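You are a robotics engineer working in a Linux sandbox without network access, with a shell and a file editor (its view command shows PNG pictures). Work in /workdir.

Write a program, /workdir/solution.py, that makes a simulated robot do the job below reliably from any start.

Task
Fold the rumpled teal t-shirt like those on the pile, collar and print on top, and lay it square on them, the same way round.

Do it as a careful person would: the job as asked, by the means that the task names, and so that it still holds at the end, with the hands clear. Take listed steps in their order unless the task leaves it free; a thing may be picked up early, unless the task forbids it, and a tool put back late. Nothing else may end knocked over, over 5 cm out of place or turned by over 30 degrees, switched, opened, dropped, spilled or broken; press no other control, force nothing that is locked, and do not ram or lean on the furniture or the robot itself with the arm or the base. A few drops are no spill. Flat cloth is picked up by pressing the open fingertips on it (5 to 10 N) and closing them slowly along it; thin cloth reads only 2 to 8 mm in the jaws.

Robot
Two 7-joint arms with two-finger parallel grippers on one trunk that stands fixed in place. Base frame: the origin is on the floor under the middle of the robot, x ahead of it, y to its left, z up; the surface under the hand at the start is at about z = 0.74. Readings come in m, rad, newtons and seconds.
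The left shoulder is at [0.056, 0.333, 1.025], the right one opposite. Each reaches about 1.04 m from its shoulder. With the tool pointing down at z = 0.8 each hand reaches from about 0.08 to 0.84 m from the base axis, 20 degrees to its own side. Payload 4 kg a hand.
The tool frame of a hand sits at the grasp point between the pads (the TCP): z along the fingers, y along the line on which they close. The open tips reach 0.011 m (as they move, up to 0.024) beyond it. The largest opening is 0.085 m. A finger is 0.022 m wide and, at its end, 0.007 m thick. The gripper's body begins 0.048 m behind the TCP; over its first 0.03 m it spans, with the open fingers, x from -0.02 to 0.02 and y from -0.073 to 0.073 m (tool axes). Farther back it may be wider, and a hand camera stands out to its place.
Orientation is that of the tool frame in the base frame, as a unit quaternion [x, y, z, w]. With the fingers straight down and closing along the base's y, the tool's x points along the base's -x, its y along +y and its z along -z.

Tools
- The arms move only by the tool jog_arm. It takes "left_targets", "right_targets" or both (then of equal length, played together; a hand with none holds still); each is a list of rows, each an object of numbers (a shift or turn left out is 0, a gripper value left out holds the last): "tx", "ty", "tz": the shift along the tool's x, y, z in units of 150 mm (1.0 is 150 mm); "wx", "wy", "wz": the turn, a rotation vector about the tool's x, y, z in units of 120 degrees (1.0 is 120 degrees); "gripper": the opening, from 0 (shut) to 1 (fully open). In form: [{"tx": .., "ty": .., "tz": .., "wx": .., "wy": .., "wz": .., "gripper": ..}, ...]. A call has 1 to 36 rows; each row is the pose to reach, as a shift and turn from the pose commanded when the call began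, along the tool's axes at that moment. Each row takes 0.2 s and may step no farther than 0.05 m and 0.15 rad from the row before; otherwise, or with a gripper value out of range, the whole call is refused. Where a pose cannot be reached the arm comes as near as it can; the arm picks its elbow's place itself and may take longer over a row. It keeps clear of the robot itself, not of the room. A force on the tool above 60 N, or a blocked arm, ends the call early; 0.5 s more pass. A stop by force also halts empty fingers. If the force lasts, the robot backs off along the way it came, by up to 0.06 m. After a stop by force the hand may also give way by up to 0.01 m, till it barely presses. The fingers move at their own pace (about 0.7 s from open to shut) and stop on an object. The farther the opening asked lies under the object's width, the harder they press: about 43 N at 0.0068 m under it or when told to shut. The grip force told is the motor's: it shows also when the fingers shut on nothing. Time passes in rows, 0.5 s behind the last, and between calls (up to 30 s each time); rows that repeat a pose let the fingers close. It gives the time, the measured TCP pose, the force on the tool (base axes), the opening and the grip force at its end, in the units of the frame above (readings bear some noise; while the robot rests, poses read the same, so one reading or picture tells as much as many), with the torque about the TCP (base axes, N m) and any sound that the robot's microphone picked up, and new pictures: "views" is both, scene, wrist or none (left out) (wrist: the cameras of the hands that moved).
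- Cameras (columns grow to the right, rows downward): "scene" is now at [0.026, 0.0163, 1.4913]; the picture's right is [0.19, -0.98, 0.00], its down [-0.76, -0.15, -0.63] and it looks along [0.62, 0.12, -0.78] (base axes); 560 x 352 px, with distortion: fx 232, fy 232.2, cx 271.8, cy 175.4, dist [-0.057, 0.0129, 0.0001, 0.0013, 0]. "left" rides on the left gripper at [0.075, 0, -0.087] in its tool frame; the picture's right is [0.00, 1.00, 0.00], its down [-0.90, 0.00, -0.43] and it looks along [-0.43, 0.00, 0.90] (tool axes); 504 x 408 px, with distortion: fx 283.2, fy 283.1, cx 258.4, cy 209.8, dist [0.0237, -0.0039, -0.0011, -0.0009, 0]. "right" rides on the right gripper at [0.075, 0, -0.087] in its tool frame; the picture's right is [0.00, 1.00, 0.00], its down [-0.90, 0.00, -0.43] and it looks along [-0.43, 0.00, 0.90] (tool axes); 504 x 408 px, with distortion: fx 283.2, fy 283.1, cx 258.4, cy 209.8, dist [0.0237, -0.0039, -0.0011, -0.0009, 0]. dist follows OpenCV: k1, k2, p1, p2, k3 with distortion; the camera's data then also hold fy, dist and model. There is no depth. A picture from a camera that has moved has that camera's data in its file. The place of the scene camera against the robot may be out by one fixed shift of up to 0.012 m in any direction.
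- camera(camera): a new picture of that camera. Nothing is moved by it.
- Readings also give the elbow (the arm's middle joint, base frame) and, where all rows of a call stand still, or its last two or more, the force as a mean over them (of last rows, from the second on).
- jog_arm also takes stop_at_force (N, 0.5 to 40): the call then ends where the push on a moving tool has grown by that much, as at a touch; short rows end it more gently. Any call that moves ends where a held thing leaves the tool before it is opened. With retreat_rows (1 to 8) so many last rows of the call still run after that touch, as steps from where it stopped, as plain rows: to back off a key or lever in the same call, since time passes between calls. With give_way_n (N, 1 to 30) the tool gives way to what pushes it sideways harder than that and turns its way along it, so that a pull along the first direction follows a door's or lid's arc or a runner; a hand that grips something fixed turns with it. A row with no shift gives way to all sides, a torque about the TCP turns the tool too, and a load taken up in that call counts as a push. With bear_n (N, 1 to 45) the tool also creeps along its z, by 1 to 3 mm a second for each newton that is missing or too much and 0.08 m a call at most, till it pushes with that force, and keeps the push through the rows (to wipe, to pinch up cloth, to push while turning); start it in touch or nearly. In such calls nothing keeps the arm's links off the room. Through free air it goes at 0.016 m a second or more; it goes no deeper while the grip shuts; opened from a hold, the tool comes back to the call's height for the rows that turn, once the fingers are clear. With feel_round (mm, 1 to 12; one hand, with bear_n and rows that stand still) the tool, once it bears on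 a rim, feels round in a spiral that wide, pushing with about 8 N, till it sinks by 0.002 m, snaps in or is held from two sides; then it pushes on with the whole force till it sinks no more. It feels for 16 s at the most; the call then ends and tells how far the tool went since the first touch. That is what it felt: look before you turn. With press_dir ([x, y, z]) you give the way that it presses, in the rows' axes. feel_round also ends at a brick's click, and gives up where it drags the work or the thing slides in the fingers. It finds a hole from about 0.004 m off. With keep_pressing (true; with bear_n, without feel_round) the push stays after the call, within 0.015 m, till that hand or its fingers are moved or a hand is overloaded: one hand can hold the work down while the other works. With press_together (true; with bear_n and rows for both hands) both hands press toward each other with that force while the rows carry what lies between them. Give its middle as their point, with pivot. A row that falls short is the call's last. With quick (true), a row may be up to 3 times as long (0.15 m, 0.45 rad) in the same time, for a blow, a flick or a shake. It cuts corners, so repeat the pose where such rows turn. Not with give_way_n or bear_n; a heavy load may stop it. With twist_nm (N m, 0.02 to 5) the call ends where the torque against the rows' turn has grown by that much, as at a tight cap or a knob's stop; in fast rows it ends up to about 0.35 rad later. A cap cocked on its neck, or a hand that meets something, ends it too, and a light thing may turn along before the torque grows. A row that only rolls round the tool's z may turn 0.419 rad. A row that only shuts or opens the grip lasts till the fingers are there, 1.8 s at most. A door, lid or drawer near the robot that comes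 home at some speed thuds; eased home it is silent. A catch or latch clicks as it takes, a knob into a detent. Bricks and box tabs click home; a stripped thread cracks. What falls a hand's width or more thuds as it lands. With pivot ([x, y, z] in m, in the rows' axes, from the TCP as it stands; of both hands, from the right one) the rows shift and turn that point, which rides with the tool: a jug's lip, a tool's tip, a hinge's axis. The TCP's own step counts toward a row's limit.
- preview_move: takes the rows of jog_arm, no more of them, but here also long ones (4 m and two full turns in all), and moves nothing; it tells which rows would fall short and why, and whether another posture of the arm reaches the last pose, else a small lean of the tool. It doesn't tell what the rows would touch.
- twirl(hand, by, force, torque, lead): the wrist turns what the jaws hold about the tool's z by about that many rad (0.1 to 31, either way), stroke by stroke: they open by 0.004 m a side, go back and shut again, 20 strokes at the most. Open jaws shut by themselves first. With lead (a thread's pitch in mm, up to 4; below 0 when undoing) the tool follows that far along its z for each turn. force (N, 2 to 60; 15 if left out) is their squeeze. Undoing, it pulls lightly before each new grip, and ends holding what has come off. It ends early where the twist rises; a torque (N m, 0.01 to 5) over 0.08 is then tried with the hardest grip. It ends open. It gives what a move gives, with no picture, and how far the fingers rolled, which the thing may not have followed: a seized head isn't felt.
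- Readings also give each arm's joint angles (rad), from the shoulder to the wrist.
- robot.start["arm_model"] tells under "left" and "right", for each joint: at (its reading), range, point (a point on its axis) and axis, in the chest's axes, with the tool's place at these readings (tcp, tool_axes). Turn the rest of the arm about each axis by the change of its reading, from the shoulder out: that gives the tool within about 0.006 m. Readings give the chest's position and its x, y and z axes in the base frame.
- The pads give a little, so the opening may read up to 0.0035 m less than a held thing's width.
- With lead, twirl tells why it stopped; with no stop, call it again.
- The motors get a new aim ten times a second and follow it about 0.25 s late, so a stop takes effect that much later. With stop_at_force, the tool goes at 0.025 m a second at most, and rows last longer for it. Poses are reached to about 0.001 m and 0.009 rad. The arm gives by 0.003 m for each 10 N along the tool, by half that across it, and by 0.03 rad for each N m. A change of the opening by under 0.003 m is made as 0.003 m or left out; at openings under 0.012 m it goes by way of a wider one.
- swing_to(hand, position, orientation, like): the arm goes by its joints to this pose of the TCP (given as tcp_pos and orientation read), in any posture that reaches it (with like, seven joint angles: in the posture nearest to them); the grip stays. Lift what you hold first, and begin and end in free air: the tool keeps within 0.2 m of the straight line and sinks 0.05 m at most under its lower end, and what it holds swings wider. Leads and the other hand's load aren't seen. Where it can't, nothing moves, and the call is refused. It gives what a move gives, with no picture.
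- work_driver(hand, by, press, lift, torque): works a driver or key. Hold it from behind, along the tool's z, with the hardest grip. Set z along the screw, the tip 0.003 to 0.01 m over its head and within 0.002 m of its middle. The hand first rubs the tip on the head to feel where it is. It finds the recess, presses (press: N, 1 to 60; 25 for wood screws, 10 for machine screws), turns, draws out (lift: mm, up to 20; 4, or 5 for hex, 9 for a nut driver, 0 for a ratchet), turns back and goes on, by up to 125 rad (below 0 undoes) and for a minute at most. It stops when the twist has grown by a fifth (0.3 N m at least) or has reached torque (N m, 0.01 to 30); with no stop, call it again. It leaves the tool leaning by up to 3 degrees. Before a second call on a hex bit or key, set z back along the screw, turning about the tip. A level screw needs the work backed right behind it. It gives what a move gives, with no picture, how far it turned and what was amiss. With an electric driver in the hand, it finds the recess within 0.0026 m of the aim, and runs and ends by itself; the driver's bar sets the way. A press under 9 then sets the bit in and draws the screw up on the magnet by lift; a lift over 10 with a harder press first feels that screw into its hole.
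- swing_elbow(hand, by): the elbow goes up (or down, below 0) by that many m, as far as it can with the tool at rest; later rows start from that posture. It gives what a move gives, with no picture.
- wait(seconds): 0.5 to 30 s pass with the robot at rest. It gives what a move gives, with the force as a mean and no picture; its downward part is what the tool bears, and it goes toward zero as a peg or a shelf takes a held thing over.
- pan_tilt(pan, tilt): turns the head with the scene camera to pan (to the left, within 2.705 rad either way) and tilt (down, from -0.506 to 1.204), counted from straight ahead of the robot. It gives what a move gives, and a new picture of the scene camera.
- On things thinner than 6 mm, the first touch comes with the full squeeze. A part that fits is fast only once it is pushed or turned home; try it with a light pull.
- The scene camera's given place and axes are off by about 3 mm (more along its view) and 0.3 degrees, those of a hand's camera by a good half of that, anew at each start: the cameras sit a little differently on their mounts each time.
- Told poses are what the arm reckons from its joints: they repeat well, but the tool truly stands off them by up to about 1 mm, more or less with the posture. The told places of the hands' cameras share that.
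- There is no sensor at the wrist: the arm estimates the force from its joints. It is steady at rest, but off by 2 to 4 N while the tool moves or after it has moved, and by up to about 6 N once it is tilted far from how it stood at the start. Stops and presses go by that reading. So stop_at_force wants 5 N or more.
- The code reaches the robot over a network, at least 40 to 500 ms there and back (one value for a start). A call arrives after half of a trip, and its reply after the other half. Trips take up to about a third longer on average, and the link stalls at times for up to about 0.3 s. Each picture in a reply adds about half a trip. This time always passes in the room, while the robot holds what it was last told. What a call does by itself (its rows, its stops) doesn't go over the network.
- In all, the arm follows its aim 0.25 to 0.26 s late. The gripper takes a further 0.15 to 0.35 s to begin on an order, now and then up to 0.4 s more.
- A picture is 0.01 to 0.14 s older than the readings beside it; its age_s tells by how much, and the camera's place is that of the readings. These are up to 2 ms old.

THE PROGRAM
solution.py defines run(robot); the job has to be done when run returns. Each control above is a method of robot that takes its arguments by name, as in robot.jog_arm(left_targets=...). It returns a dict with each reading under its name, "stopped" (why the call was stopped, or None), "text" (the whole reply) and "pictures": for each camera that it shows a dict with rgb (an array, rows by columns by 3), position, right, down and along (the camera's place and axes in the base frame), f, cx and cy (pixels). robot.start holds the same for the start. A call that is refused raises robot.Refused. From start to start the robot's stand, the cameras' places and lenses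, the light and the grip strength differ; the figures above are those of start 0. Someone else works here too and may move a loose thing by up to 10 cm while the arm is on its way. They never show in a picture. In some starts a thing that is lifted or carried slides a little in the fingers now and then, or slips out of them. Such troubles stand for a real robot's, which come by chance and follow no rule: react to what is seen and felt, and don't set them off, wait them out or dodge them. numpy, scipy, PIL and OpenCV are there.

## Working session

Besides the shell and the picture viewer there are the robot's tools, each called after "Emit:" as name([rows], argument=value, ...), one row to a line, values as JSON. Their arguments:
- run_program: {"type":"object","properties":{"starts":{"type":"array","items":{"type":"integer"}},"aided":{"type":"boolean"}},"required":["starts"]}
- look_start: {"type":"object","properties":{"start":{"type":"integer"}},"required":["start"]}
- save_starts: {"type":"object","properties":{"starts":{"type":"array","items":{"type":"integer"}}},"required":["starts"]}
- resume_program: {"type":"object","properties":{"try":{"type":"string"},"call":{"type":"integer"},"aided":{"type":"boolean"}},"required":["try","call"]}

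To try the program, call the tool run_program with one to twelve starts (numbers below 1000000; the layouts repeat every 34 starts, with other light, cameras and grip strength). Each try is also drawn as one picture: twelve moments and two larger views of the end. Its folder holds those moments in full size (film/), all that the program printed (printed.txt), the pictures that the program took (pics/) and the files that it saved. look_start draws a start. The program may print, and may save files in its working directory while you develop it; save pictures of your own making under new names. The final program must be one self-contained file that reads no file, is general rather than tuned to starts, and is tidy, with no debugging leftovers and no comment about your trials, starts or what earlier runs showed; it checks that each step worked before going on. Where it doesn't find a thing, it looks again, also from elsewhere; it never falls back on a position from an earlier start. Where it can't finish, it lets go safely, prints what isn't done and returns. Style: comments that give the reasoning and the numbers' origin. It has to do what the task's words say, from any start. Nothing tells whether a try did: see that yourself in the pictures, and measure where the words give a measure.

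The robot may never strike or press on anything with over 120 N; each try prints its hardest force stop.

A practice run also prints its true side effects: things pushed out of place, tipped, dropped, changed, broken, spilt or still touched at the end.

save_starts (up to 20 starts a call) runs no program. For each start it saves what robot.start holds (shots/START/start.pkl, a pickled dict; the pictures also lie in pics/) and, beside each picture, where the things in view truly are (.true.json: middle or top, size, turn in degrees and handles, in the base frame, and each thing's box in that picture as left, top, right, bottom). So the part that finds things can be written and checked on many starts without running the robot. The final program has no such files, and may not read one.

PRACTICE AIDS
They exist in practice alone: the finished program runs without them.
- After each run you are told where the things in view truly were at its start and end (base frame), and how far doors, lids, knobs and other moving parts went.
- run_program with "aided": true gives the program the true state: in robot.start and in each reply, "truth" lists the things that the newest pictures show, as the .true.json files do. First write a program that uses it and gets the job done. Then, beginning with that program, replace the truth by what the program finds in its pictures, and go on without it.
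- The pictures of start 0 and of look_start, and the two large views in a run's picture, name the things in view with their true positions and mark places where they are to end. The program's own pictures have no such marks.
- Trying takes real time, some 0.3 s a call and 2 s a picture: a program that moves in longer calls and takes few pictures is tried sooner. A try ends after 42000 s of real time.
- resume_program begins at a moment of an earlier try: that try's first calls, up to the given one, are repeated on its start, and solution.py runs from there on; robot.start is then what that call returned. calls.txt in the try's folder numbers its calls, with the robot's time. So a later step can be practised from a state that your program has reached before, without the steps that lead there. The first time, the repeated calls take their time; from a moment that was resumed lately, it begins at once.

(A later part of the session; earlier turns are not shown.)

```bash
cd /workdir; ls; ls dev dev/old; wc -l dev/core.py dev/work.py dev/w2.py; cat dev/core.py
```

```text
__pycache__
dev
pics
runs
shots
solution.py
start0
dev:
a1.py
a2.py
a3.py
a4.py
a5.py
cal.py
cam.py
cloth.py
core.py
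dbg.py
e1.py
e2.py
e3.py
elb.py
feat.py
g1.py
g2.py
heaps.pkl
j.py
j2.py
j3.py
j4.py
jit.py
k1.py
k2.py
k3.py
kin.py
lib0.py
m0.png
m1.png
m2.png
mkheap.py
mkvar.py
mock.py
ms.py
off.py
offc.py
old
p1.py
p2.py
p3.py
p4.py
p5.py
p6.py
prof.py
run.py
sh.py
t.png
t1.png
v1.py
v10.py
v11.py
v12.py
v13.py
v14.py
v2.py
v3.py
v4.py
v5.py
v6.py
v7.py
v8.py
v9.py
var.py
w1.py
w2.py
work.py
x1.py
x2.py
x3.py
x4.py

dev/old:
b011
core.py
core_013.py
core_014.py
core_015.py
dbg.py
var.py
work.py
work_013.py
work_014.py
work_015.py
x2.py
x3.py
  514 dev/core.py
  604 dev/work.py
   83 dev/w2.py
 1201 total
"""Fold a rumpled t-shirt like those on a pile, and lay it square on them.

Gravity does the work: a shirt that hangs taut between two pinches is flat, and laid down while the
hands move along, it stays flat. So the shirt is
  1. hung by its chest, which brings out one corner of the hem and then the other,
  2. hung by the hem and laid on the table, print up,
  3. hung by the shoulders and laid again, till it lies even,
  4. hung by the cross fold and laid down halved,
  5. hung by one side fold and laid to and fro on the pile, which folds both sides under.
It is looked at before each step and at the end, and what has not turned out well is done again.
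The folds are placed by the pile's own size and print. Lengths are in m and angles in rad.
"""
import contextlib
import itertools
import math

import cv2
import numpy as np
from scipy import ndimage, stats
from scipy.spatial.transform import Rotation

HANDS = ("left", "right")
SIDE = {"left": 1, "right": -1}
OTHER = {"left": "right", "right": "left"}
SHOULDER = {h: np.array([0.056, 0.333 * SIDE[h], 1.025]) for h in HANDS}
UPPER_ARM, FOREARM, HAND = 0.421, 0.314, 0.3095   # between the joints of the arm model
SHUT_TIP = 0.0247                                 # shut fingertips beyond the TCP
FULL_OPEN = 0.085
PINCH_OPEN = 0.045                                # gathers a ridge of about a finger's width


class Upset(Exception):
    """A step did not go as planned; the work is taken up again from a new look."""


class Missed(Upset):
    """A pinch came to nothing, with no harm done: it can be tried again."""


class Lost(Upset):
    """The shirt is not on the table's free part."""


class OutOfTime(Exception):
    """It is too late to begin another round."""


def unit(v):
    v = np.asarray(v, float)
    return v / max(np.linalg.norm(v), 1e-9)


def heading(v):
    return math.atan2(v[1], v[0])


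def along(angle):
    return np.array([math.cos(angle), math.sin(angle)])


def wrap(angle, period=2 * math.pi):
    return (angle + period / 2) % period - period / 2


def turn(rotvec):
    return Rotation.from_rotvec(rotvec).as_matrix()


# ---------------------------------------------------------------- moving

def tip_length(opening):
    """How far the tips stand beyond the TCP: they swing on links 0.057 m long."""
    return 0.011 + 0.0571 * (math.sqrt(1 - ((opening / 2 - 0.0051) / 0.0571) ** 2) - 0.7556)


def comfortable(arm, fingers, longest):
    """Whether an arm from shoulder to wrist, elbow up, is short of its stretch, its fold and its
    wrist's stop (which lies at 2.04 rad)."""
    span, radial = np.linalg.norm(arm), unit(arm[:2])
    if not 0.28 < span < longest:
        return False
    dip = math.acos((span ** 2 + FOREARM ** 2 - UPPER_ARM ** 2) / (2 * span * FOREARM))
    rise = math.atan2(arm[2], arm[:2] @ radial) - dip
    return np.append(radial * math.cos(rise), math.sin(rise)) @ fingers > math.cos(1.85)


def tool_pose(hand, spot):
    """The TCP pose for a spot: (fingertips x, y, z, heading of the hand camera, opening,
    lean toward x, lean toward y). The hand leans further where the arm needs it."""
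    tips, length = spot[:3], tip_length(spot[4])
    axes = turn([spot[6], -spot[5], 0]) @ turn([0, 0, spot[3]]) @ np.diag([1., -1., -1.])
    out = tips - SHOULDER[hand]
    hinge = unit(np.cross(axes[:, 2], out))
    most = math.acos(np.clip(unit(out) @ axes[:, 2], -1, 1))
    if np.linalg.norm(out - axes[:, 2] * (HAND + length)) <= 0.28:
        most = -0.6
    # Far out the elbow straightens rather than the wrist, which spins when it comes into line.
    longest = np.clip(np.linalg.norm(out) - 0.32, 0.71, 0.73)

    def fits(angle):
        fingers = turn(hinge * angle) @ axes[:, 2]
        return comfortable(out - fingers * (HAND + length), fingers, longest)

    if not fits(0):
        low, high = 0., most
        for angle in np.linspace(0, most, 16)[1:]:
            if fits(angle):
                high = angle
                break
            low = angle
        for _ in range(5):
            middle = (low + high) / 2
            low, high = (low, middle) if fits(middle) else (middle, high)
        axes = turn(hinge * high) @ axes
    return tips - axes[:, 2] * length, axes


def spot_to_see(hand, point, height, yaw, grip, lean=(0, 0)):
    """The spot, so high above a point, from which the hand's camera shows the point well clear of
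    the fingers: 0.17 rad inward of the tool's axis, where the fingers begin at 0.54 rad."""
    spot = to(point[:2], point[2] + height, yaw, grip, lean)
    for _ in range(8):
        tcp, axes = tool_pose(hand, spot)
        camera, ray = tcp + axes @ [0.075, 0, -0.087], axes @ [-math.sin(0.17), 0, math.cos(0.17)]
        spot[:2] += 0.4 * (point - camera - ray * (point[2] - camera[2]) / min(ray[2], -0.5))[:2]
    return spot


def to(xy=None, z=None, yaw=None, grip=None, lean=None):
    """A waypoint; what is left out stays as it was."""
    xy = (None, None) if xy is None else xy
    lean = (None, None) if lean is None else lean
    return np.array([xy[0], xy[1], z, yaw, grip, lean[0], lean[1]], float)


def pair(middle, angle, span, z, yaw=None):
    """Waypoints for both hands, `span` apart on a line that heads for the left one."""
    return {h: to(middle + along(angle) * SIDE[h] * span / 2, z, yaw) for h in HANDS}


def corner_yaw(hand, tip, out):
    """The fingers close across a corner; but beyond 0.7 m, where the hand has to lean, across the arm,
    so that both tips still come down on the table."""
    arm = tip - SHOULDER[hand][:2]
    if np.linalg.norm(arm) > 0.7:
        return heading(arm)
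    return wrap(heading(out) - 0.2 * SIDE[hand], math.pi) + 0.2 * SIDE[hand]


class Arms:
    """Turns waypoints of the fingertips into the rows of jog_arm."""

    def __init__(self, robot):
        self.robot = robot
        self.read, self.pictures = dict(robot.start), {}
        self.aim = {h: self.measured(h) for h in HANDS}
        self.spot = {h: self.spot_now(h, FULL_OPEN) for h in HANDS}

    def measured(self, hand):
        return (np.array(self.read[hand + "_tcp_pos"], float),
                Rotation.from_quat(self.read[hand + "_orientation"]).as_matrix())

    def tips(self, hand):
        tcp, axes = self.measured(hand)
        return tcp + axes[:, 2] * tip_length(self.opening(hand))

    def opening(self, hand):
        return min(FULL_OPEN, max(0., self.read[hand + "_opening"]))

    def spot_now(self, hand, grip):
        """The spot at which a hand stands; one that was told to shut stays so."""
        axes = self.measured(hand)[1]
        lean = unit(axes[:2, 2]) * math.acos(np.clip(-axes[2, 2], -1, 1))
        yaw = heading(turn([lean[1], -lean[0], 0]).T @ axes[:, 0])
        return np.array([*self.tips(hand), yaw, self.opening(hand) * (grip > 0.001), *lean])

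    def twisted(self, hand):
        """Whether the upper arm or the forearm has rolled far from the posture of swing()."""
        joints = self.read[hand + "_joint angles"]
        return max(abs(joints[2]), abs(joints[4])) > 1

    def take(self, reply):
        self.read.update(reply)
        self.pictures.update(reply.get("pictures") or {})
        return reply

    def swing(self, hand, spot):
        """Go by the joints into the elbow-up posture whose wrist has room to roll both ways."""
        tcp, axes = tool_pose(hand, spot)
        self.take(self.robot.swing_to(hand=hand, position=tcp.tolist(),
                                      orientation=Rotation.from_matrix(axes).as_quat().tolist(),
                                      like=[0, 0.3, 0, 1.6, 0, 1.25, 0]))
        self.aim[hand], self.spot[hand] = (tcp, axes), spot

    def route(self, ways, pace):
        """The spots of the rows, for hands that pass their waypoints together."""
        rows, here = [], {h: self.spot[h] for h in ways}
        for leg in zip(*ways.values()):
            goal = {h: np.where(np.isnan(w), here[h], w) for h, w in zip(ways, leg)}
            far = max(max(np.linalg.norm((goal[h] - here[h])[:3]), 0.4 * np.abs(goal[h] - here[h])[3:].max())
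                      for h in ways)
            shares = np.linspace(0, 1, 2 + int(far / 0.02))
            spots = lambda share: {h: here[h] + (goal[h] - here[h]) * share for h in ways}
            poses = [{h: tool_pose(h, s) for h, s in spots(share).items()} for share in shares]
            cost = np.cumsum([0] + [max(max(gap(a[h], b[h], pace) for h in ways), 1e-6)
                                    for a, b in zip(poses, poses[1:])])
            count = math.ceil(cost[-1])
            rows += [spots(np.interp(cost[-1] * k / count, cost, shares)) for k in range(1, count + 1)]
            here = goal
        return rows

    def move(self, ways, pace=0.046, views=None, **how):
        """Play waypoints, {hand: [to(...), ...]}. Returns the last reply."""
        rows, last = [], dict(self.aim)
        for spots in self.route(ways, pace):
            poses = {h: tool_pose(h, s) for h, s in spots.items()}
            parts = math.ceil(max(gap(last[h], poses[h], 0.049, 0.148) for h in ways) + 1e-9)
            rows += [{h: (blend(last[h], poses[h], k / parts), spots[h]) for h in ways}
                     for k in range(1, parts + 1)]
            last = poses
        return self.play(rows, views, **how)

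    def squeeze(self, hands):
        """Press with 8 N, within what picks up cloth, and shut the fingers by 0.005 m a row meanwhile.
        The hands sway by a millimetre, as a row that only shuts would halt between the steps."""
        steps = round(max(self.spot[h][4] for h in hands) / 0.0055)
        rows = []
        for k, share in enumerate([1, 1, *np.linspace(1, 0, steps + 1), 0]):
            spots = {h: self.spot[h] * [1, 1, 1, 1, share, 1, 1] for h in hands}
            for spot in spots.values():
                spot[:2] += along(spot[3]) * 0.001 * (k % 2)
            rows.append({h: (tool_pose(h, s), s) for h, s in spots.items()})
        return self.play(rows, "scene", bear_n=8)

    def play(self, rows, views, **how):
        ways = rows[0]
        for first in range(0, len(rows), 36):
            part = rows[first:first + 36]
            call = {h + "_targets": [as_row(self.aim[h], row[h][0], row[h][1][4]) for row in part] for h in ways}
            if views and first + 36 >= len(rows):
                call["views"] = views
            reply = self.take(self.robot.jog_arm(**call, **how))
            short = [h for h in ways if gap(part[-1][h][0], self.measured(h), 0.02, 0.15) > 1]
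            for h in ways:
                self.aim[h], self.spot[h] = part[-1][h][0], part[-1][h][1].copy()
                if reply["stopped"] or "bear_n" in how or short:
                    self.aim[h] = self.measured(h)
                    self.spot[h][:3] = self.tips(h)
            if "stop_at_force" in how and "as much as" in (reply["stopped"] or ""):
                break
            if reply["stopped"] or (short and "bear_n" not in how):
                for h in ways:
                    self.spot[h] = self.spot_now(h, self.spot[h][4])
                raise Upset(reply["stopped"] or f"the {short[0]} arm fell short")
        return reply


def gap(a, b, step, angle=0.138):
    """How many rows lie between two poses."""
    return max(np.linalg.norm(b[0] - a[0]) / step, Rotation.from_matrix(a[1].T @ b[1]).magnitude() / angle)


def blend(a, b, share):
    return a[0] + (b[0] - a[0]) * share, a[1] @ turn(Rotation.from_matrix(a[1].T @ b[1]).as_rotvec() * share)


def as_row(origin, pose, opening):
    shift = origin[1].T @ (pose[0] - origin[0]) / 0.15
    twist = Rotation.from_matrix(origin[1].T @ pose[1]).as_rotvec() / math.radians(120)
    values = [*shift, *twist, np.clip(opening / FULL_OPEN, 0, 1)]
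    return dict(zip(("tx", "ty", "tz", "wx", "wy", "wz", "gripper"), map(float, values)))


# ---------------------------------------------------------------- seeing

CELL = 0.0025                                     # of the plan view; a scene pixel covers about 0.003 m
PLAN = np.stack(np.meshgrid(np.arange(0.05, 1.15, CELL), np.arange(-0.6, 0.85, CELL), indexing="ij"), -1)


def pixels(picture, points):
    """Where points of the base frame fall in a picture; far outside if out of its view."""
    ray = (points - np.asarray(picture["position"])) @ np.array(
        [picture["right"], picture["down"], picture["along"]]).T
    depth = np.maximum(ray[..., 2], 1e-3)
    x, y = ray[..., 0] / depth, ray[..., 1] / depth
    k1, k2, p1, p2, k3 = picture["dist"]
    r2 = np.minimum(x * x + y * y, 3)
    radial = 1 + r2 * (k1 + r2 * (k2 + r2 * k3))
    u = picture["f"] * (x * radial + 2 * p1 * x * y + p2 * (r2 + 2 * x * x)) + picture["cx"]
    v = picture["fy"] * (y * radial + p1 * (r2 + 2 * y * y) + 2 * p2 * x * y) + picture["cy"]
    return np.clip(np.stack([u, v], -1), -3000, 3000).astype(np.float32)


def disc(radius):
    return cv2.getStructuringElement(cv2.MORPH_ELLIPSE, (2 * round(radius) + 1,) * 2)


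def morph(mask, kind, metres):
    return cv2.morphologyEx(mask.astype(np.uint8), kind, disc(metres / CELL)) > 0


def teal_pixels(rgb):
    """Against the pale table and walls the cloth has about half as much red as green, and under
    0.6 of their brightness; shadows and the black fingers keep the table's hue."""
    rgb = cv2.GaussianBlur(rgb.astype(np.float32), (0, 0), 0.7)
    bright = rgb.sum(2)
    rgb = rgb / np.median(rgb[bright > 0.7 * np.percentile(bright, 97)], 0)
    soft = cv2.GaussianBlur(rgb, (0, 0), 1.0)
    core = soft[..., 0] + 0.015 < 0.4 * (soft[..., 1] + soft[..., 2])
    core = cv2.morphologyEx(core.astype(np.uint8), cv2.MORPH_OPEN, disc(1))
    return (cv2.dilate(core, disc(2)) > 0) & (rgb[..., 0] < 0.52)


def level(z):
    return np.dstack([PLAN, np.full(PLAN.shape[:2], z)])


def lay_out(picture, image, points):
    """What an image of a picture's size shows at a grid of points."""
    return cv2.remap(image.astype(np.float32), pixels(picture, points), None, cv2.INTER_LINEAR)


class View:
    """Pictures laid out on a grid of points: cloth, print and what can be seen. Each picture comes
    with a mask of the pixels to leave out, and each point is taken from the nearest camera."""

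    def __init__(self, points, *shots):
        self.shots, self.points = shots, points
        teal, nearest = None, np.full(points.shape[:2], np.inf)
        for picture, hidden in shots:
            shown = lay_out(picture, teal_pixels(picture["rgb"]), points) > 0.5
            distance = np.linalg.norm(points - picture["position"], axis=-1)
            better = (lay_out(picture, ~hidden, points) > 0.5) & (distance < nearest)
            nearest[better] = distance[better]
            teal = shown if teal is None else np.where(better, shown, teal)
        self.seen = np.isfinite(nearest)
        # The print's strokes are under 0.015 m wide, so closing the cloth over them finds them.
        self.cloth = ndimage.binary_fill_holes(morph(teal, cv2.MORPH_CLOSE, 0.0075))
        self.print = morph(self.cloth, cv2.MORPH_ERODE, 0.005) & ~teal & self.seen


class Box:
    """A rectangle on the table: its middle, the way its length runs, its length and its width."""

    def __init__(self, middle, angle, length=0., width=0.):
        self.middle, self.angle, self.length, self.width = np.array(middle), angle, length, width
        self.axes = np.array([along(angle), along(angle + math.pi / 2)])

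    def point(self, lengthwise, leftward):
        return self.middle + np.array([lengthwise, leftward]) @ self.axes

    def local(self, points):
        return (points - self.middle) @ self.axes.T

    def corners(self):
        return np.array([self.point(a * self.length / 2, b * self.width / 2)
                         for a, b in ((1, 1), (1, -1), (-1, -1), (-1, 1))])

    def mask(self, margin=0.):
        return (np.abs(self.local(PLAN)) < np.array([self.length, self.width]) / 2 + margin).all(-1)


def box_across(left, right):
    return Box((left + right) / 2, heading(left - right) - math.pi / 2, 0, np.linalg.norm(left - right))


def box_round(mask, angle):
    """The tightest rectangle round a mask whose length runs about along the angle."""
    points = PLAN[mask].astype(np.float32)
    box = Box((0, 0), angle + wrap(math.radians(cv2.minAreaRect(points)[2]) - angle, math.pi / 2))
    low, high = box.local(points).min(0), box.local(points).max(0)
    return Box(box.point(*(low + high) / 2), box.angle, *(high - low + CELL / 2))


def largest(mask):
    labels, count = ndimage.label(mask)
    if not count:
        return mask
    return labels == 1 + np.argmax(np.bincount(labels.ravel())[1:])


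def area(mask):
    return mask.sum() * CELL ** 2


def within(point, radius):
    return np.linalg.norm(PLAN - point, axis=-1) < radius


def solid_points(mask):
    points = PLAN[morph(mask, cv2.MORPH_OPEN, CELL)]
    if len(points) < 20:
        raise Missed("there is no cloth where a corner should be")
    return points


def tip_of(mask, direction):
    """The outermost point of a mask along a direction, and the way its corner points."""
    points = solid_points(mask)
    reach = points @ unit(direction)
    outer = points[reach > reach.max() - 0.004]
    tip = outer[np.argmin(np.linalg.norm(outer - outer.mean(0), axis=1))]
    return tip, unit(tip - points[np.linalg.norm(points - tip, axis=1) < 0.05].mean(0))


def farthest(mask, middle):
    """The point of a mask that is farthest from a middle, and the way to it."""
    points = solid_points(mask)
    tip = points[np.argmax(np.linalg.norm(points - middle, axis=1))]
    return tip, unit(tip - middle)


def shirt_in(view):
    """The largest piece of cloth in a view, if that is the size of a palm at least."""
    mask = largest(morph(view.cloth, cv2.MORPH_OPEN, 0.005))
    if area(mask) < 0.004:
        raise Lost("the shirt is not to be seen on the table")
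    return view.cloth & morph(mask, cv2.MORPH_DILATE, 0.01)


def corner_toward(direction):
    return lambda view: tip_of(shirt_in(view), direction)


def lettering(view, mask):
    """The points of the print on a piece of cloth, or None where none shows."""
    marks = view.print & mask
    marks &= largest(morph(marks, cv2.MORPH_DILATE, 0.025))
    return PLAN[marks] if area(marks) > 0.0001 else None


def slant(letters, frame):
    """How far the lines of print climb along a frame for each metre to its left."""
    lengthwise, leftward = np.linalg.eigh(np.cov(frame.local(letters).T))[1][:, 1]
    return math.tan(math.atan2(lengthwise, leftward))


def reach_of(mask, frame, stations, side):
    """How far a mask reaches to the left (1) or right (-1) of a frame at stations along it."""
    local = frame.local(PLAN[mask])
    return np.array([(side * local[np.abs(local[:, 0] - s) < 0.004, 1]).max(initial=0) for s in stations])


def edge_of(mask, frame, first, last, side):
    """The straight line through that stretch of the outline, as its distance from the frame's
    middle and its heading, and how far the outline commonly strays from it."""
    stations = np.linspace(first, last, 21)
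    reach = reach_of(mask, frame, stations, side)
    slope, offset = stats.theilslopes(reach, stations, method="joint")[:2]
    stray = np.percentile(np.abs(reach - offset - slope * stations), 80)
    return offset, frame.angle + side * math.atan(slope), stray


def neckline(mask, frame):
    """How far to the left of a frame and how far ahead the middle between the collar's tips lies.
    They stand out of the outline level with each other, 0.14 m apart, with a dip between them."""
    stations = np.arange(-0.13, 0.131, 0.005)
    tops = reach_of(mask, Box(frame.middle, frame.angle + math.pi / 2), stations, -1)
    left, dip, right = tops[28:], tops[14:-14], tops[:-28]
    best = np.argmax(left + right - dip - np.abs(left - right) / 2)
    return stations[14 + best], (left + right)[best] / 2


def shoulders(mask, letters, angle):
    """The two points at which to pinch the shoulders, or None unless both lie out. They end 0.21 m from
    the neck, and where the outline has dropped 0.09 m under the collar it is no longer theirs."""
    middle = letters.mean(0)
    # A slant of the print is mostly a turn of the whole chest, and for the rest a shear.
    frame = Box(middle, angle - 0.7 * np.clip(slant(letters, Box(middle, angle)), -0.3, 0.3))
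    across = Box(middle, frame.angle + math.pi / 2)
    collar = reach_of(mask, across, np.linspace(-0.1, 0.1, 21), -1).max()
    ends = []
    for side in (1, -1):
        stations = side * np.arange(0.09, 0.22, 0.005)
        tops = reach_of(mask, across, stations, -1)
        on_shoulder = np.flatnonzero((np.hypot(stations, collar - tops) < 0.21) & (collar - tops < 0.09))
        # The collar lies 0.18 m over the print, unless it is turned under or something lies beyond it.
        if not (len(on_shoulder) and 0.11 < collar < 0.22):
            return None
        edge = frame.point(tops[on_shoulder[-1]], stations[on_shoulder[-1]])
        ends.append(edge + unit(middle - edge) * 0.022)
    return ends


def table_edge(view, picture, start, axis, sign, stretch):
    """The first long straight step in brightness met on the way out from a point on the table."""
    grey = np.log(5 + lay_out(picture, picture["rgb"].mean(2), view.points))
    step = np.abs(np.roll(grey, 2, axis) - np.roll(grey, -2, axis))
    bare = morph(view.seen & ~morph(view.cloth, cv2.MORPH_DILATE, 0.01), cv2.MORPH_ERODE, 0.01)
    bare &= np.abs(PLAN[..., 1 - axis] - start[1 - axis]) < stretch
    profile = np.ma.median(np.ma.array(step, mask=~bare), axis=1 - axis).filled(0) * (bare.sum(1 - axis) > 30)
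    places = PLAN[:, 0, 0] if axis == 0 else PLAN[0, :, 1]
    profile[(places - start[axis]) * sign < 0.1] = 0
    # The floor is a third darker than the table or more; shadows make steps of a few per cent.
    steps = np.flatnonzero(profile > 0.15)
    if not len(steps):
        raise Upset("the table's edge is not to be seen")
    first = steps[0] if sign > 0 else steps[-1]
    return places[np.argmax(profile * (np.abs(places - places[first]) < 0.015))]


def height_of(first, second, points, lowest):
    """The height of a patterned level surface over the points: that at which two pictures, taken
    from different places, show the same there."""
    def likeness(z):
        grid = np.dstack([points[None], np.full((1, len(points)), z)])
        a, b = (lay_out(p, cv2.GaussianBlur(p["rgb"][..., 0], (0, 0), 1.5), grid)[0] for p in (first, second))
        return np.corrcoef(a, b)[0, 1]

    heights = lowest + np.arange(0, 0.15, 0.002)
    scores = np.nan_to_num([likeness(z) for z in heights])
    if scores.max() < 0.7:
        raise Upset("the print on the pile is not to be seen")
    return heights[np.argmax(scores)]
```

```bash
cd /workdir; sed -n 1,320p dev/work.py
```

```text
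# ---------------------------------------------------------------- the job

INSET = 0.02                  # of a pinch from the cloth's edge: a finger's width
HANG = 0.71                   # height at which a shirt, two piles long, hangs free
BODY = 1.6                    # a spread shirt's width over a folded one's
DEPTH = 0.72                  # of the table, less a margin to the wall behind it
NEAREST = 0.34                # least x at which the arms can hold the shirt at its full height
PANS = (0.15, -0.1, 0.4)      # the head's; each has the whole table in view
PATIENCE = 480                # s, the time of two rounds; after it no new round is begun


class Job:
    """The work goes through the stages unseen, rumpled, spread, halved, stacked and done."""

    def __init__(self, robot):
        self.robot, self.arms = robot, Arms(robot)
        self.stage, self.setbacks = "unseen", 0
        self.pans = itertools.cycle(PANS)
        self.table = 0.74         # till it has been felt
        self.near = self.right = self.mid = None          # the table's edges, and its free part's middle
        self.pile = self.pile_top = self.print_to_fold = self.print_points = None
        self.collar = None        # the way it heads, where the shirt was laid down so
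        self.shaken = 0           # how often it has hung by its shoulders since it hung by its hem
        self.pats = []            # places along the pile that are still to be pressed

    # ---- looking

    def shot(self, camera):
        """A camera's latest picture, and the pixels in which the robot may hide things."""
        picture = self.arms.pictures[camera]
        hidden = np.zeros(picture["rgb"].shape[:2], np.uint8)
        if camera != "scene":
            tcp, axes = self.arms.measured(camera)
            hidden[int(pixels(picture, tcp + axes @ [0.013, 0, SHUT_TIP + 0.003])[1]):] = 1
            return picture, hidden > 0
        # Each arm, with its hand and camera, fits into a chain of balls of 0.07 m radius.
        for hand in HANDS:
            tcp, axes = self.arms.measured(hand)
            chain = [SHOULDER[hand], np.array(self.arms.read[hand + "_elbow"]), tcp - axes[:, 2] * HAND,
                     tcp - axes[:, 2] * 0.1, tcp + axes @ [0.07, 0, -0.11], tcp - axes[:, 2] * 0.03]
            for point in np.vstack([np.linspace(a, b, 12) for a, b in zip(chain, chain[1:])]):
                depth = (point - picture["position"]) @ picture["along"]
                if depth > 0.1:
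                    middle = tuple(map(int, pixels(picture, point)))
                    cv2.circle(hidden, middle, int(picture["f"] * 0.07 / depth), 1, -1)
        return picture, hidden > 0

    def view(self, *cameras, above=0.005):
        """The table's top as the cameras' latest pictures show it, with the pile left out."""
        shots = [self.shot(camera) for camera in cameras]
        view = View(level(self.table + above), *shots)
        covered = np.zeros(PLAN.shape[:2], np.uint8)
        for picture, _ in shots:
            eye, foot = np.array(picture["position"]), self.pile.corners()
            top = eye[:2] + (foot - eye[:2]) * (eye[2] - self.table - above) / max(eye[2] - self.pile_top, 0.05)
            cells = ((np.vstack([foot, top]) - PLAN[0, 0]) / CELL)[:, ::-1].astype(np.int32)
            cv2.fillConvexPoly(covered, cv2.convexHull(cells), 1)
        # The scene camera's place may be out by 0.012 m, which slanting rays make twice as much.
        covered = morph(covered, cv2.MORPH_DILATE, 0.025 if "scene" in cameras else 0.015)
        # What hangs over the table's edges cannot be pinched.
        x, y = PLAN[..., 0], PLAN[..., 1]
        covered |= (x < self.near + 0.01) | (x > self.near + DEPTH) | (y < self.right + 0.01)
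        view.cloth &= ~covered
        view.seen &= ~covered
        return view

    def check_unmoved(self, before, points):
        """The arms can hide cloth but not add any: new cloth near the points means that it was moved.
        A shift of 0.03 m bares more than the 0.002 square metres that are let pass."""
        fresh = self.view("scene").cloth & before.seen & ~morph(before.cloth, cv2.MORPH_DILATE, 0.015)
        fresh &= np.any([within(point, 0.3) for point in points], axis=0)
        if area(fresh) > 0.002:
            raise Missed("the shirt has been moved")

    def park(self, hand):
        """Beside the table's free part, and out of the scene camera's way."""
        return to((0.42, 0.42 * SIDE[hand]), self.table + 0.3, 0, PINCH_OPEN, (0, 0))

    def clear_view(self):
        for hand in reversed(HANDS):
            if self.arms.twisted(hand):
                self.arms.swing(hand, self.park(hand))
        self.arms.move({h: [self.park(h)] for h in HANDS}, views="scene")

    def turn_head(self):
        self.arms.take(self.robot.pan_tilt(pan=next(self.pans), tilt=0.95))

    def find_shirt(self):
        """The view and the shirt in it, from other pans if need be; None if it is not on the table."""
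        self.clear_view()
        for _ in PANS:
            view = self.view("scene")
            with contextlib.suppress(Lost):
                return view, shirt_in(view)
            self.turn_head()
        return None

    def overlook(self, middle, angle, yaw, grip=PINCH_OPEN):
        """The shirt and its print as both hand cameras, 0.3 m apart on a line that heads for the left
        one, see them from 0.5 m up. That is true to about 0.003 m, unlike the scene camera."""
        points = {h: np.append(middle + along(angle) * SIDE[h] * 0.15, self.table) for h in HANDS}
        self.arms.move({h: [spot_to_see(h, points[h], 0.4, yaw, grip)] for h in HANDS}, views="both")
        view = self.view(*HANDS)
        mask = shirt_in(view)
        return mask, lettering(view, mask)

    def survey(self):
        """Find the table's free part, its height, and the pile."""
        arms = self.arms
        for hand in HANDS:
            arms.swing(hand, to((0.48, 0.3 * SIDE[hand]), self.table + 0.28, 0, FULL_OPEN, (0, 0)))
        self.turn_head()
        # Raised and held out, the left arm lets the head see under it.
        arms.move({"left": [to((0.7, 0.2), 1.2, grip=PINCH_OPEN)], "right": [self.park("right")]}, views="scene")
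        view = View(level(self.table), self.shot("scene"))
        labels, count = ndimage.label(view.cloth)
        blobs = sorted((labels == k for k in range(1, count + 1)), key=area)[-2:]
        if len(blobs) < 2 or area(blobs[0]) < 0.01:
            raise Upset("the shirt and the pile are not both to be seen")
        # The pile is the one that fills its rectangle, as far as the arms let it be seen.
        heap, pile = sorted(blobs, key=lambda m: area(m & view.seen) / area(box_round(m, 0).mask(CELL) & view.seen))
        middle, picture = PLAN[heap].mean(0), arms.pictures["scene"]
        self.near = table_edge(view, picture, middle, 0, -1, 0.25)
        self.right = table_edge(view, picture, (self.near + 0.12, middle[1]), 1, -1, 0.1)
        self.table = self.touch("right", (self.near + 0.15, self.right + 0.08), self.table + 0.02)
        self.pile = box_round(pile, 0)
        aside, above = (self.look_at_pile(leftward, 0)[0] for leftward in (-0.2, -0.02))
        self.pile_top = height_of(aside, above, PLAN[self.pile.mask(-0.07)], self.table)
        self.measure_pile()
        self.mid = (self.right + self.pile.middle[1] - self.pile.width / 2) / 2
        self.stage = "rumpled"

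    def touch(self, hand, xy, above):
        """The height of what lies under xy, felt with the fingertips and the least force that can be told."""
        self.arms.move({hand: [to(xy, above + 0.1), to(z=above)]})
        if not self.arms.move({hand: [to(z=above - 0.07)]}, pace=0.005, stop_at_force=5)["stopped"]:
            raise Upset("felt no table where it should be")
        height = self.arms.tips(hand)[2]
        self.arms.move({hand: [to(z=height + 0.1)]})
        return height

    def look_at_pile(self, leftward=0., yaw=math.pi / 2):
        """From 0.55 m up, by default with the picture's long side along the pile."""
        spot = spot_to_see("left", np.append(self.pile.point(-0.04, leftward), self.table), 0.46, yaw, 0)
        self.arms.move({"left": [spot], "right": [self.park("right")]}, views="both")
        return self.shot("left")

    def measure_pile(self):
        """The top shirt's outline and print. Its rounded edges are widest some 0.005 m under its top.
        A pile that is found well off its last place may be seen in part, and is looked at again."""
        for _ in range(4):
            view = View(level(self.pile_top - 0.005), self.look_at_pile())
            mask = largest(morph(view.cloth & view.seen & self.pile.mask(0.04), cv2.MORPH_OPEN, 0.005))
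            letters = lettering(view, morph(mask, cv2.MORPH_ERODE, 0.02))
            if letters is None:
                raise Upset("the print on the pile is not to be seen")
            last, self.pile = self.pile, box_round(mask, 0)
            if self.pile.mask()[~last.mask(0.03)].sum() == 0:
                break
        self.print_to_fold = self.pile.length / 2 + self.pile.local(letters.mean(0))[0]
        self.print_points = len(letters)

    # ---- handling

    def close_on(self, points, surface):
        """Press the open tips on the cloth at {hand: xy} and close them along it."""
        arms = self.arms
        # Counted from where the hands truly are, the way down ends 0.007 m up whatever they have sagged.
        for hand in points:
            arms.aim[hand] = arms.measured(hand)
        arms.move({h: [to(xy, surface + 0.045), to(z=surface + 0.007)] for h, xy in points.items()})
        arms.squeeze(list(points))
        for hand in points:
            if not self.holds(hand):
                raise Missed(f"the {hand} fingers closed on nothing")

    def holds(self, hand):
        """Told to shut, yet open by half of what the thinnest pinch reads."""
        return self.arms.spot[hand][4] < 0.001 < self.arms.opening(hand)

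    def take_corner(self, hand, choose, radii=(0.06,), above=0.005):
        """Pinch the corner that choose(view) gives as (tip, the way it points), with a closer look
        for each radius that it is sought in. The other hand stays as it is."""
        for tries_left in (2, 1, 0):
            try:
                before = self.view("scene")
                tip, out = choose(self.view("scene", above=above))
                for radius in radii:
                    yaw = corner_yaw(hand, tip, out)
                    spot = spot_to_see(hand, np.append(tip, self.table), 0.08 + 1.5 * radius, yaw, PINCH_OPEN)
                    self.arms.move({hand: [spot]}, views="both")
                    self.check_unmoved(before, [tip])
                    view = self.view(hand)
                    tip, way = tip_of(view.cloth & view.seen & within(tip, radius), out)
                self.close_on({hand: tip - unit(way + out) * INSET}, self.table)
                self.check_unmoved(before, [tip])
                return
            except Missed:
                if not tries_left:
                    raise
                self.let_go([hand])

    def pick_up(self, points, yaw):
        """Pinch a point with each hand. Returns their distance."""
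        before = self.view("scene")
        self.arms.move({h: [to(xy, self.table + 0.12, yaw, lean=(0, 0))] for h, xy in points.items()}, views="scene")
        self.check_unmoved(before, points.values())
        self.close_on(points, self.table)
        self.check_unmoved(before, points.values())
        return np.linalg.norm(points["left"] - points["right"])

    def let_go(self, hands, park=True):
        """Open, wait the 0.8 s that the fingers may take, back off along them, and rise."""
        ways = {}
        for hand in hands:
            here, back = self.arms.spot[hand][:3], -self.arms.aim[hand][1][:, 2]
            steps = [here + back * distance for distance in (0.002, 0.004, 0.006, 0.008, 0.07)]
            ways[hand] = [to(p[:2], p[2], grip=0.03) for p in steps] + [to(z=steps[-1][2] + 0.07)]
            if park:
                ways[hand].append(self.park(hand))
        self.arms.move(ways, views="scene")

    def abreast(self, x, span, height, yaw=None):
        """Waypoints for both hands side by side, so high over the middle of the table's free part."""
        return pair(np.array([x, self.mid]), math.pi / 2, span, self.table + height, yaw)

    def carry(self, *pairs, **how):
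        reply = self.arms.move({h: [p[h] for p in pairs] for h in HANDS}, **how)
        if not all(map(self.holds, HANDS)):
            raise Upset("the shirt has slipped from a hand")
        return reply

    def span(self):
        return np.linalg.norm(self.arms.tips("left") - self.arms.tips("right"))

    def stretch(self, middle, angle, height, yaw, least, most):
        """Lift by both hands and draw them apart till the cloth is taut. The stop lies well over the
        force's error of 4 N, and the knit gives by 0.03 m under it, so the hands ease off by that."""
        z = self.table + height
        self.carry(pair(middle, angle, min(least, self.span()), z, yaw))
        if not self.carry(pair(middle, angle, most, z), pace=0.005, stop_at_force=7, views="scene")["stopped"]:
            return most
        span = self.span() - 0.03
        self.carry(pair(middle, angle, span, z), views="scene")
        return span

    def put_down(self):
        """Lay whatever hangs from the hands on the table, drawn out, and let go of it."""
        arms = self.arms
        held = [h for h in HANDS if self.holds(h) and arms.spot[h][2] > self.table + 0.1]
        if held:
            hand, self.collar, self.stage = max(held, key=arms.opening), None, "rumpled"
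            # Side by side over the table's middle, the arms are out of each other's way.
            ways = self.abreast(0.5, 0.3, 0.5, 0)
            for h in HANDS:
                ways[h][4:] = 0 if h == hand else PINCH_OPEN, 0, 0
            arms.move({h: [to(z=arms.spot[h][2] + 0.03, grip=ways[h][4]), ways[h]] for h in HANDS})
            # It comes to lie aslant, with 0.17 m or more between its line and the edges or the pile.
            way = [to((0.64, self.mid - 0.15 * SIDE[hand]), self.table + HANG),
                   to((self.near + 0.17, self.mid + 0.15 * SIDE[hand]), self.table + 0.05)]
            arms.move({hand: way, OTHER[hand]: [self.park(OTHER[hand])] * 2})
        self.let_go(HANDS, park=False)

    # ---- spreading

    def chest(self, view):
        """The tip of the lobe that bears the print, as the collar lies just beyond the lettering."""
        mask = shirt_in(view)
        letters = lettering(view, mask)
        if letters is not None:
            return farthest(mask & within(letters.mean(0), 0.09), PLAN[mask].mean(0))
        return farthest(mask, PLAN[mask].mean(0)) if self.collar is None else tip_of(mask, along(self.collar))

    def take_chest(self):
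        """Pinch the shirt near its collar, on a heap whose lobes stand some 0.025 m high. Returns the hand."""
        self.clear_view()
        hand = "left" if self.chest(self.view("scene", above=0.025))[0][1] > 0.02 else "right"
        self.take_corner(hand, self.chest, (0.09, 0.03), above=0.025)
        return hand

    def take_off_pile(self):
        """Pinch the shirt on the pile beside its collar, so that one corner of the hem will hang lowest;
        further in after a miss. On so soft a bed the fingers take the top layers alone. Returns the hand."""
        xy, surface = self.pile.point(*np.array([0.1, -0.07]) / (1 + self.setbacks)), self.pile_top + 0.015
        self.arms.move({"left": [to(xy, surface + 0.13, 0, PINCH_OPEN, (0, 0))]})
        self.close_on({"left": xy}, surface)
        self.arms.move({"left": [to(z=surface + 0.33)]})
        return "left"

    def trail(self, hand):
        """Let the shirt hang from one hand, then draw out two thirds of it, going down no faster than
        along, so that its lowest corner lies alone on the other hand's side."""
        side, free = SIDE[hand], OTHER[hand]
        way = [to(z=min(self.arms.spot[hand][2] + 0.15, self.table + HANG)),
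               to((0.55, self.mid - 0.19 * side), self.table + HANG, 0, lean=(0, 0)),
               to((0.55, self.mid + 0.29 * side), self.table + 0.29)]
        self.arms.move({hand: way, free: [self.park(free)] * 3}, views="scene")
        if not self.holds(hand):
            raise Upset("the shirt has slipped from the hand")

    def take_hem(self, upper):
        """From the chest in one hand to one corner of the hem in each."""
        lower = OTHER[upper]
        # The shirt is laid toward the robot and askew, which brings the free corner to the upper hand's side.
        skew = -0.26 * SIDE[lower]
        end = np.array([self.near + 0.08, self.mid - 0.04 * SIDE[lower]])
        first_corner, other_corner = corner_toward((0, SIDE[lower])), corner_toward(along(skew + 0.45 * SIDE[lower]))
        afresh = True
        for _ in range(5):
            # Hung by its chest, a shirt's lowest point is a corner of the hem.
            if afresh:
                self.trail(upper)
            self.take_corner(lower, first_corner if afresh else other_corner)
            # Hung by chest and corner, some 0.55 m apart, its lowest point is the hem's other corner,
            # less than the hem's width under the hands: lay it down so.
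            span = self.stretch(end + along(skew) * 0.48, skew + math.pi / 2, 0.48, 0, 0.44, 0.72)
            self.carry(pair(end, skew + math.pi / 2, span, self.table + 0.06), views="scene")
            ahead, aside = Box(self.arms.tips(lower)[:2], skew).local(other_corner(self.view("scene"))[0])
```

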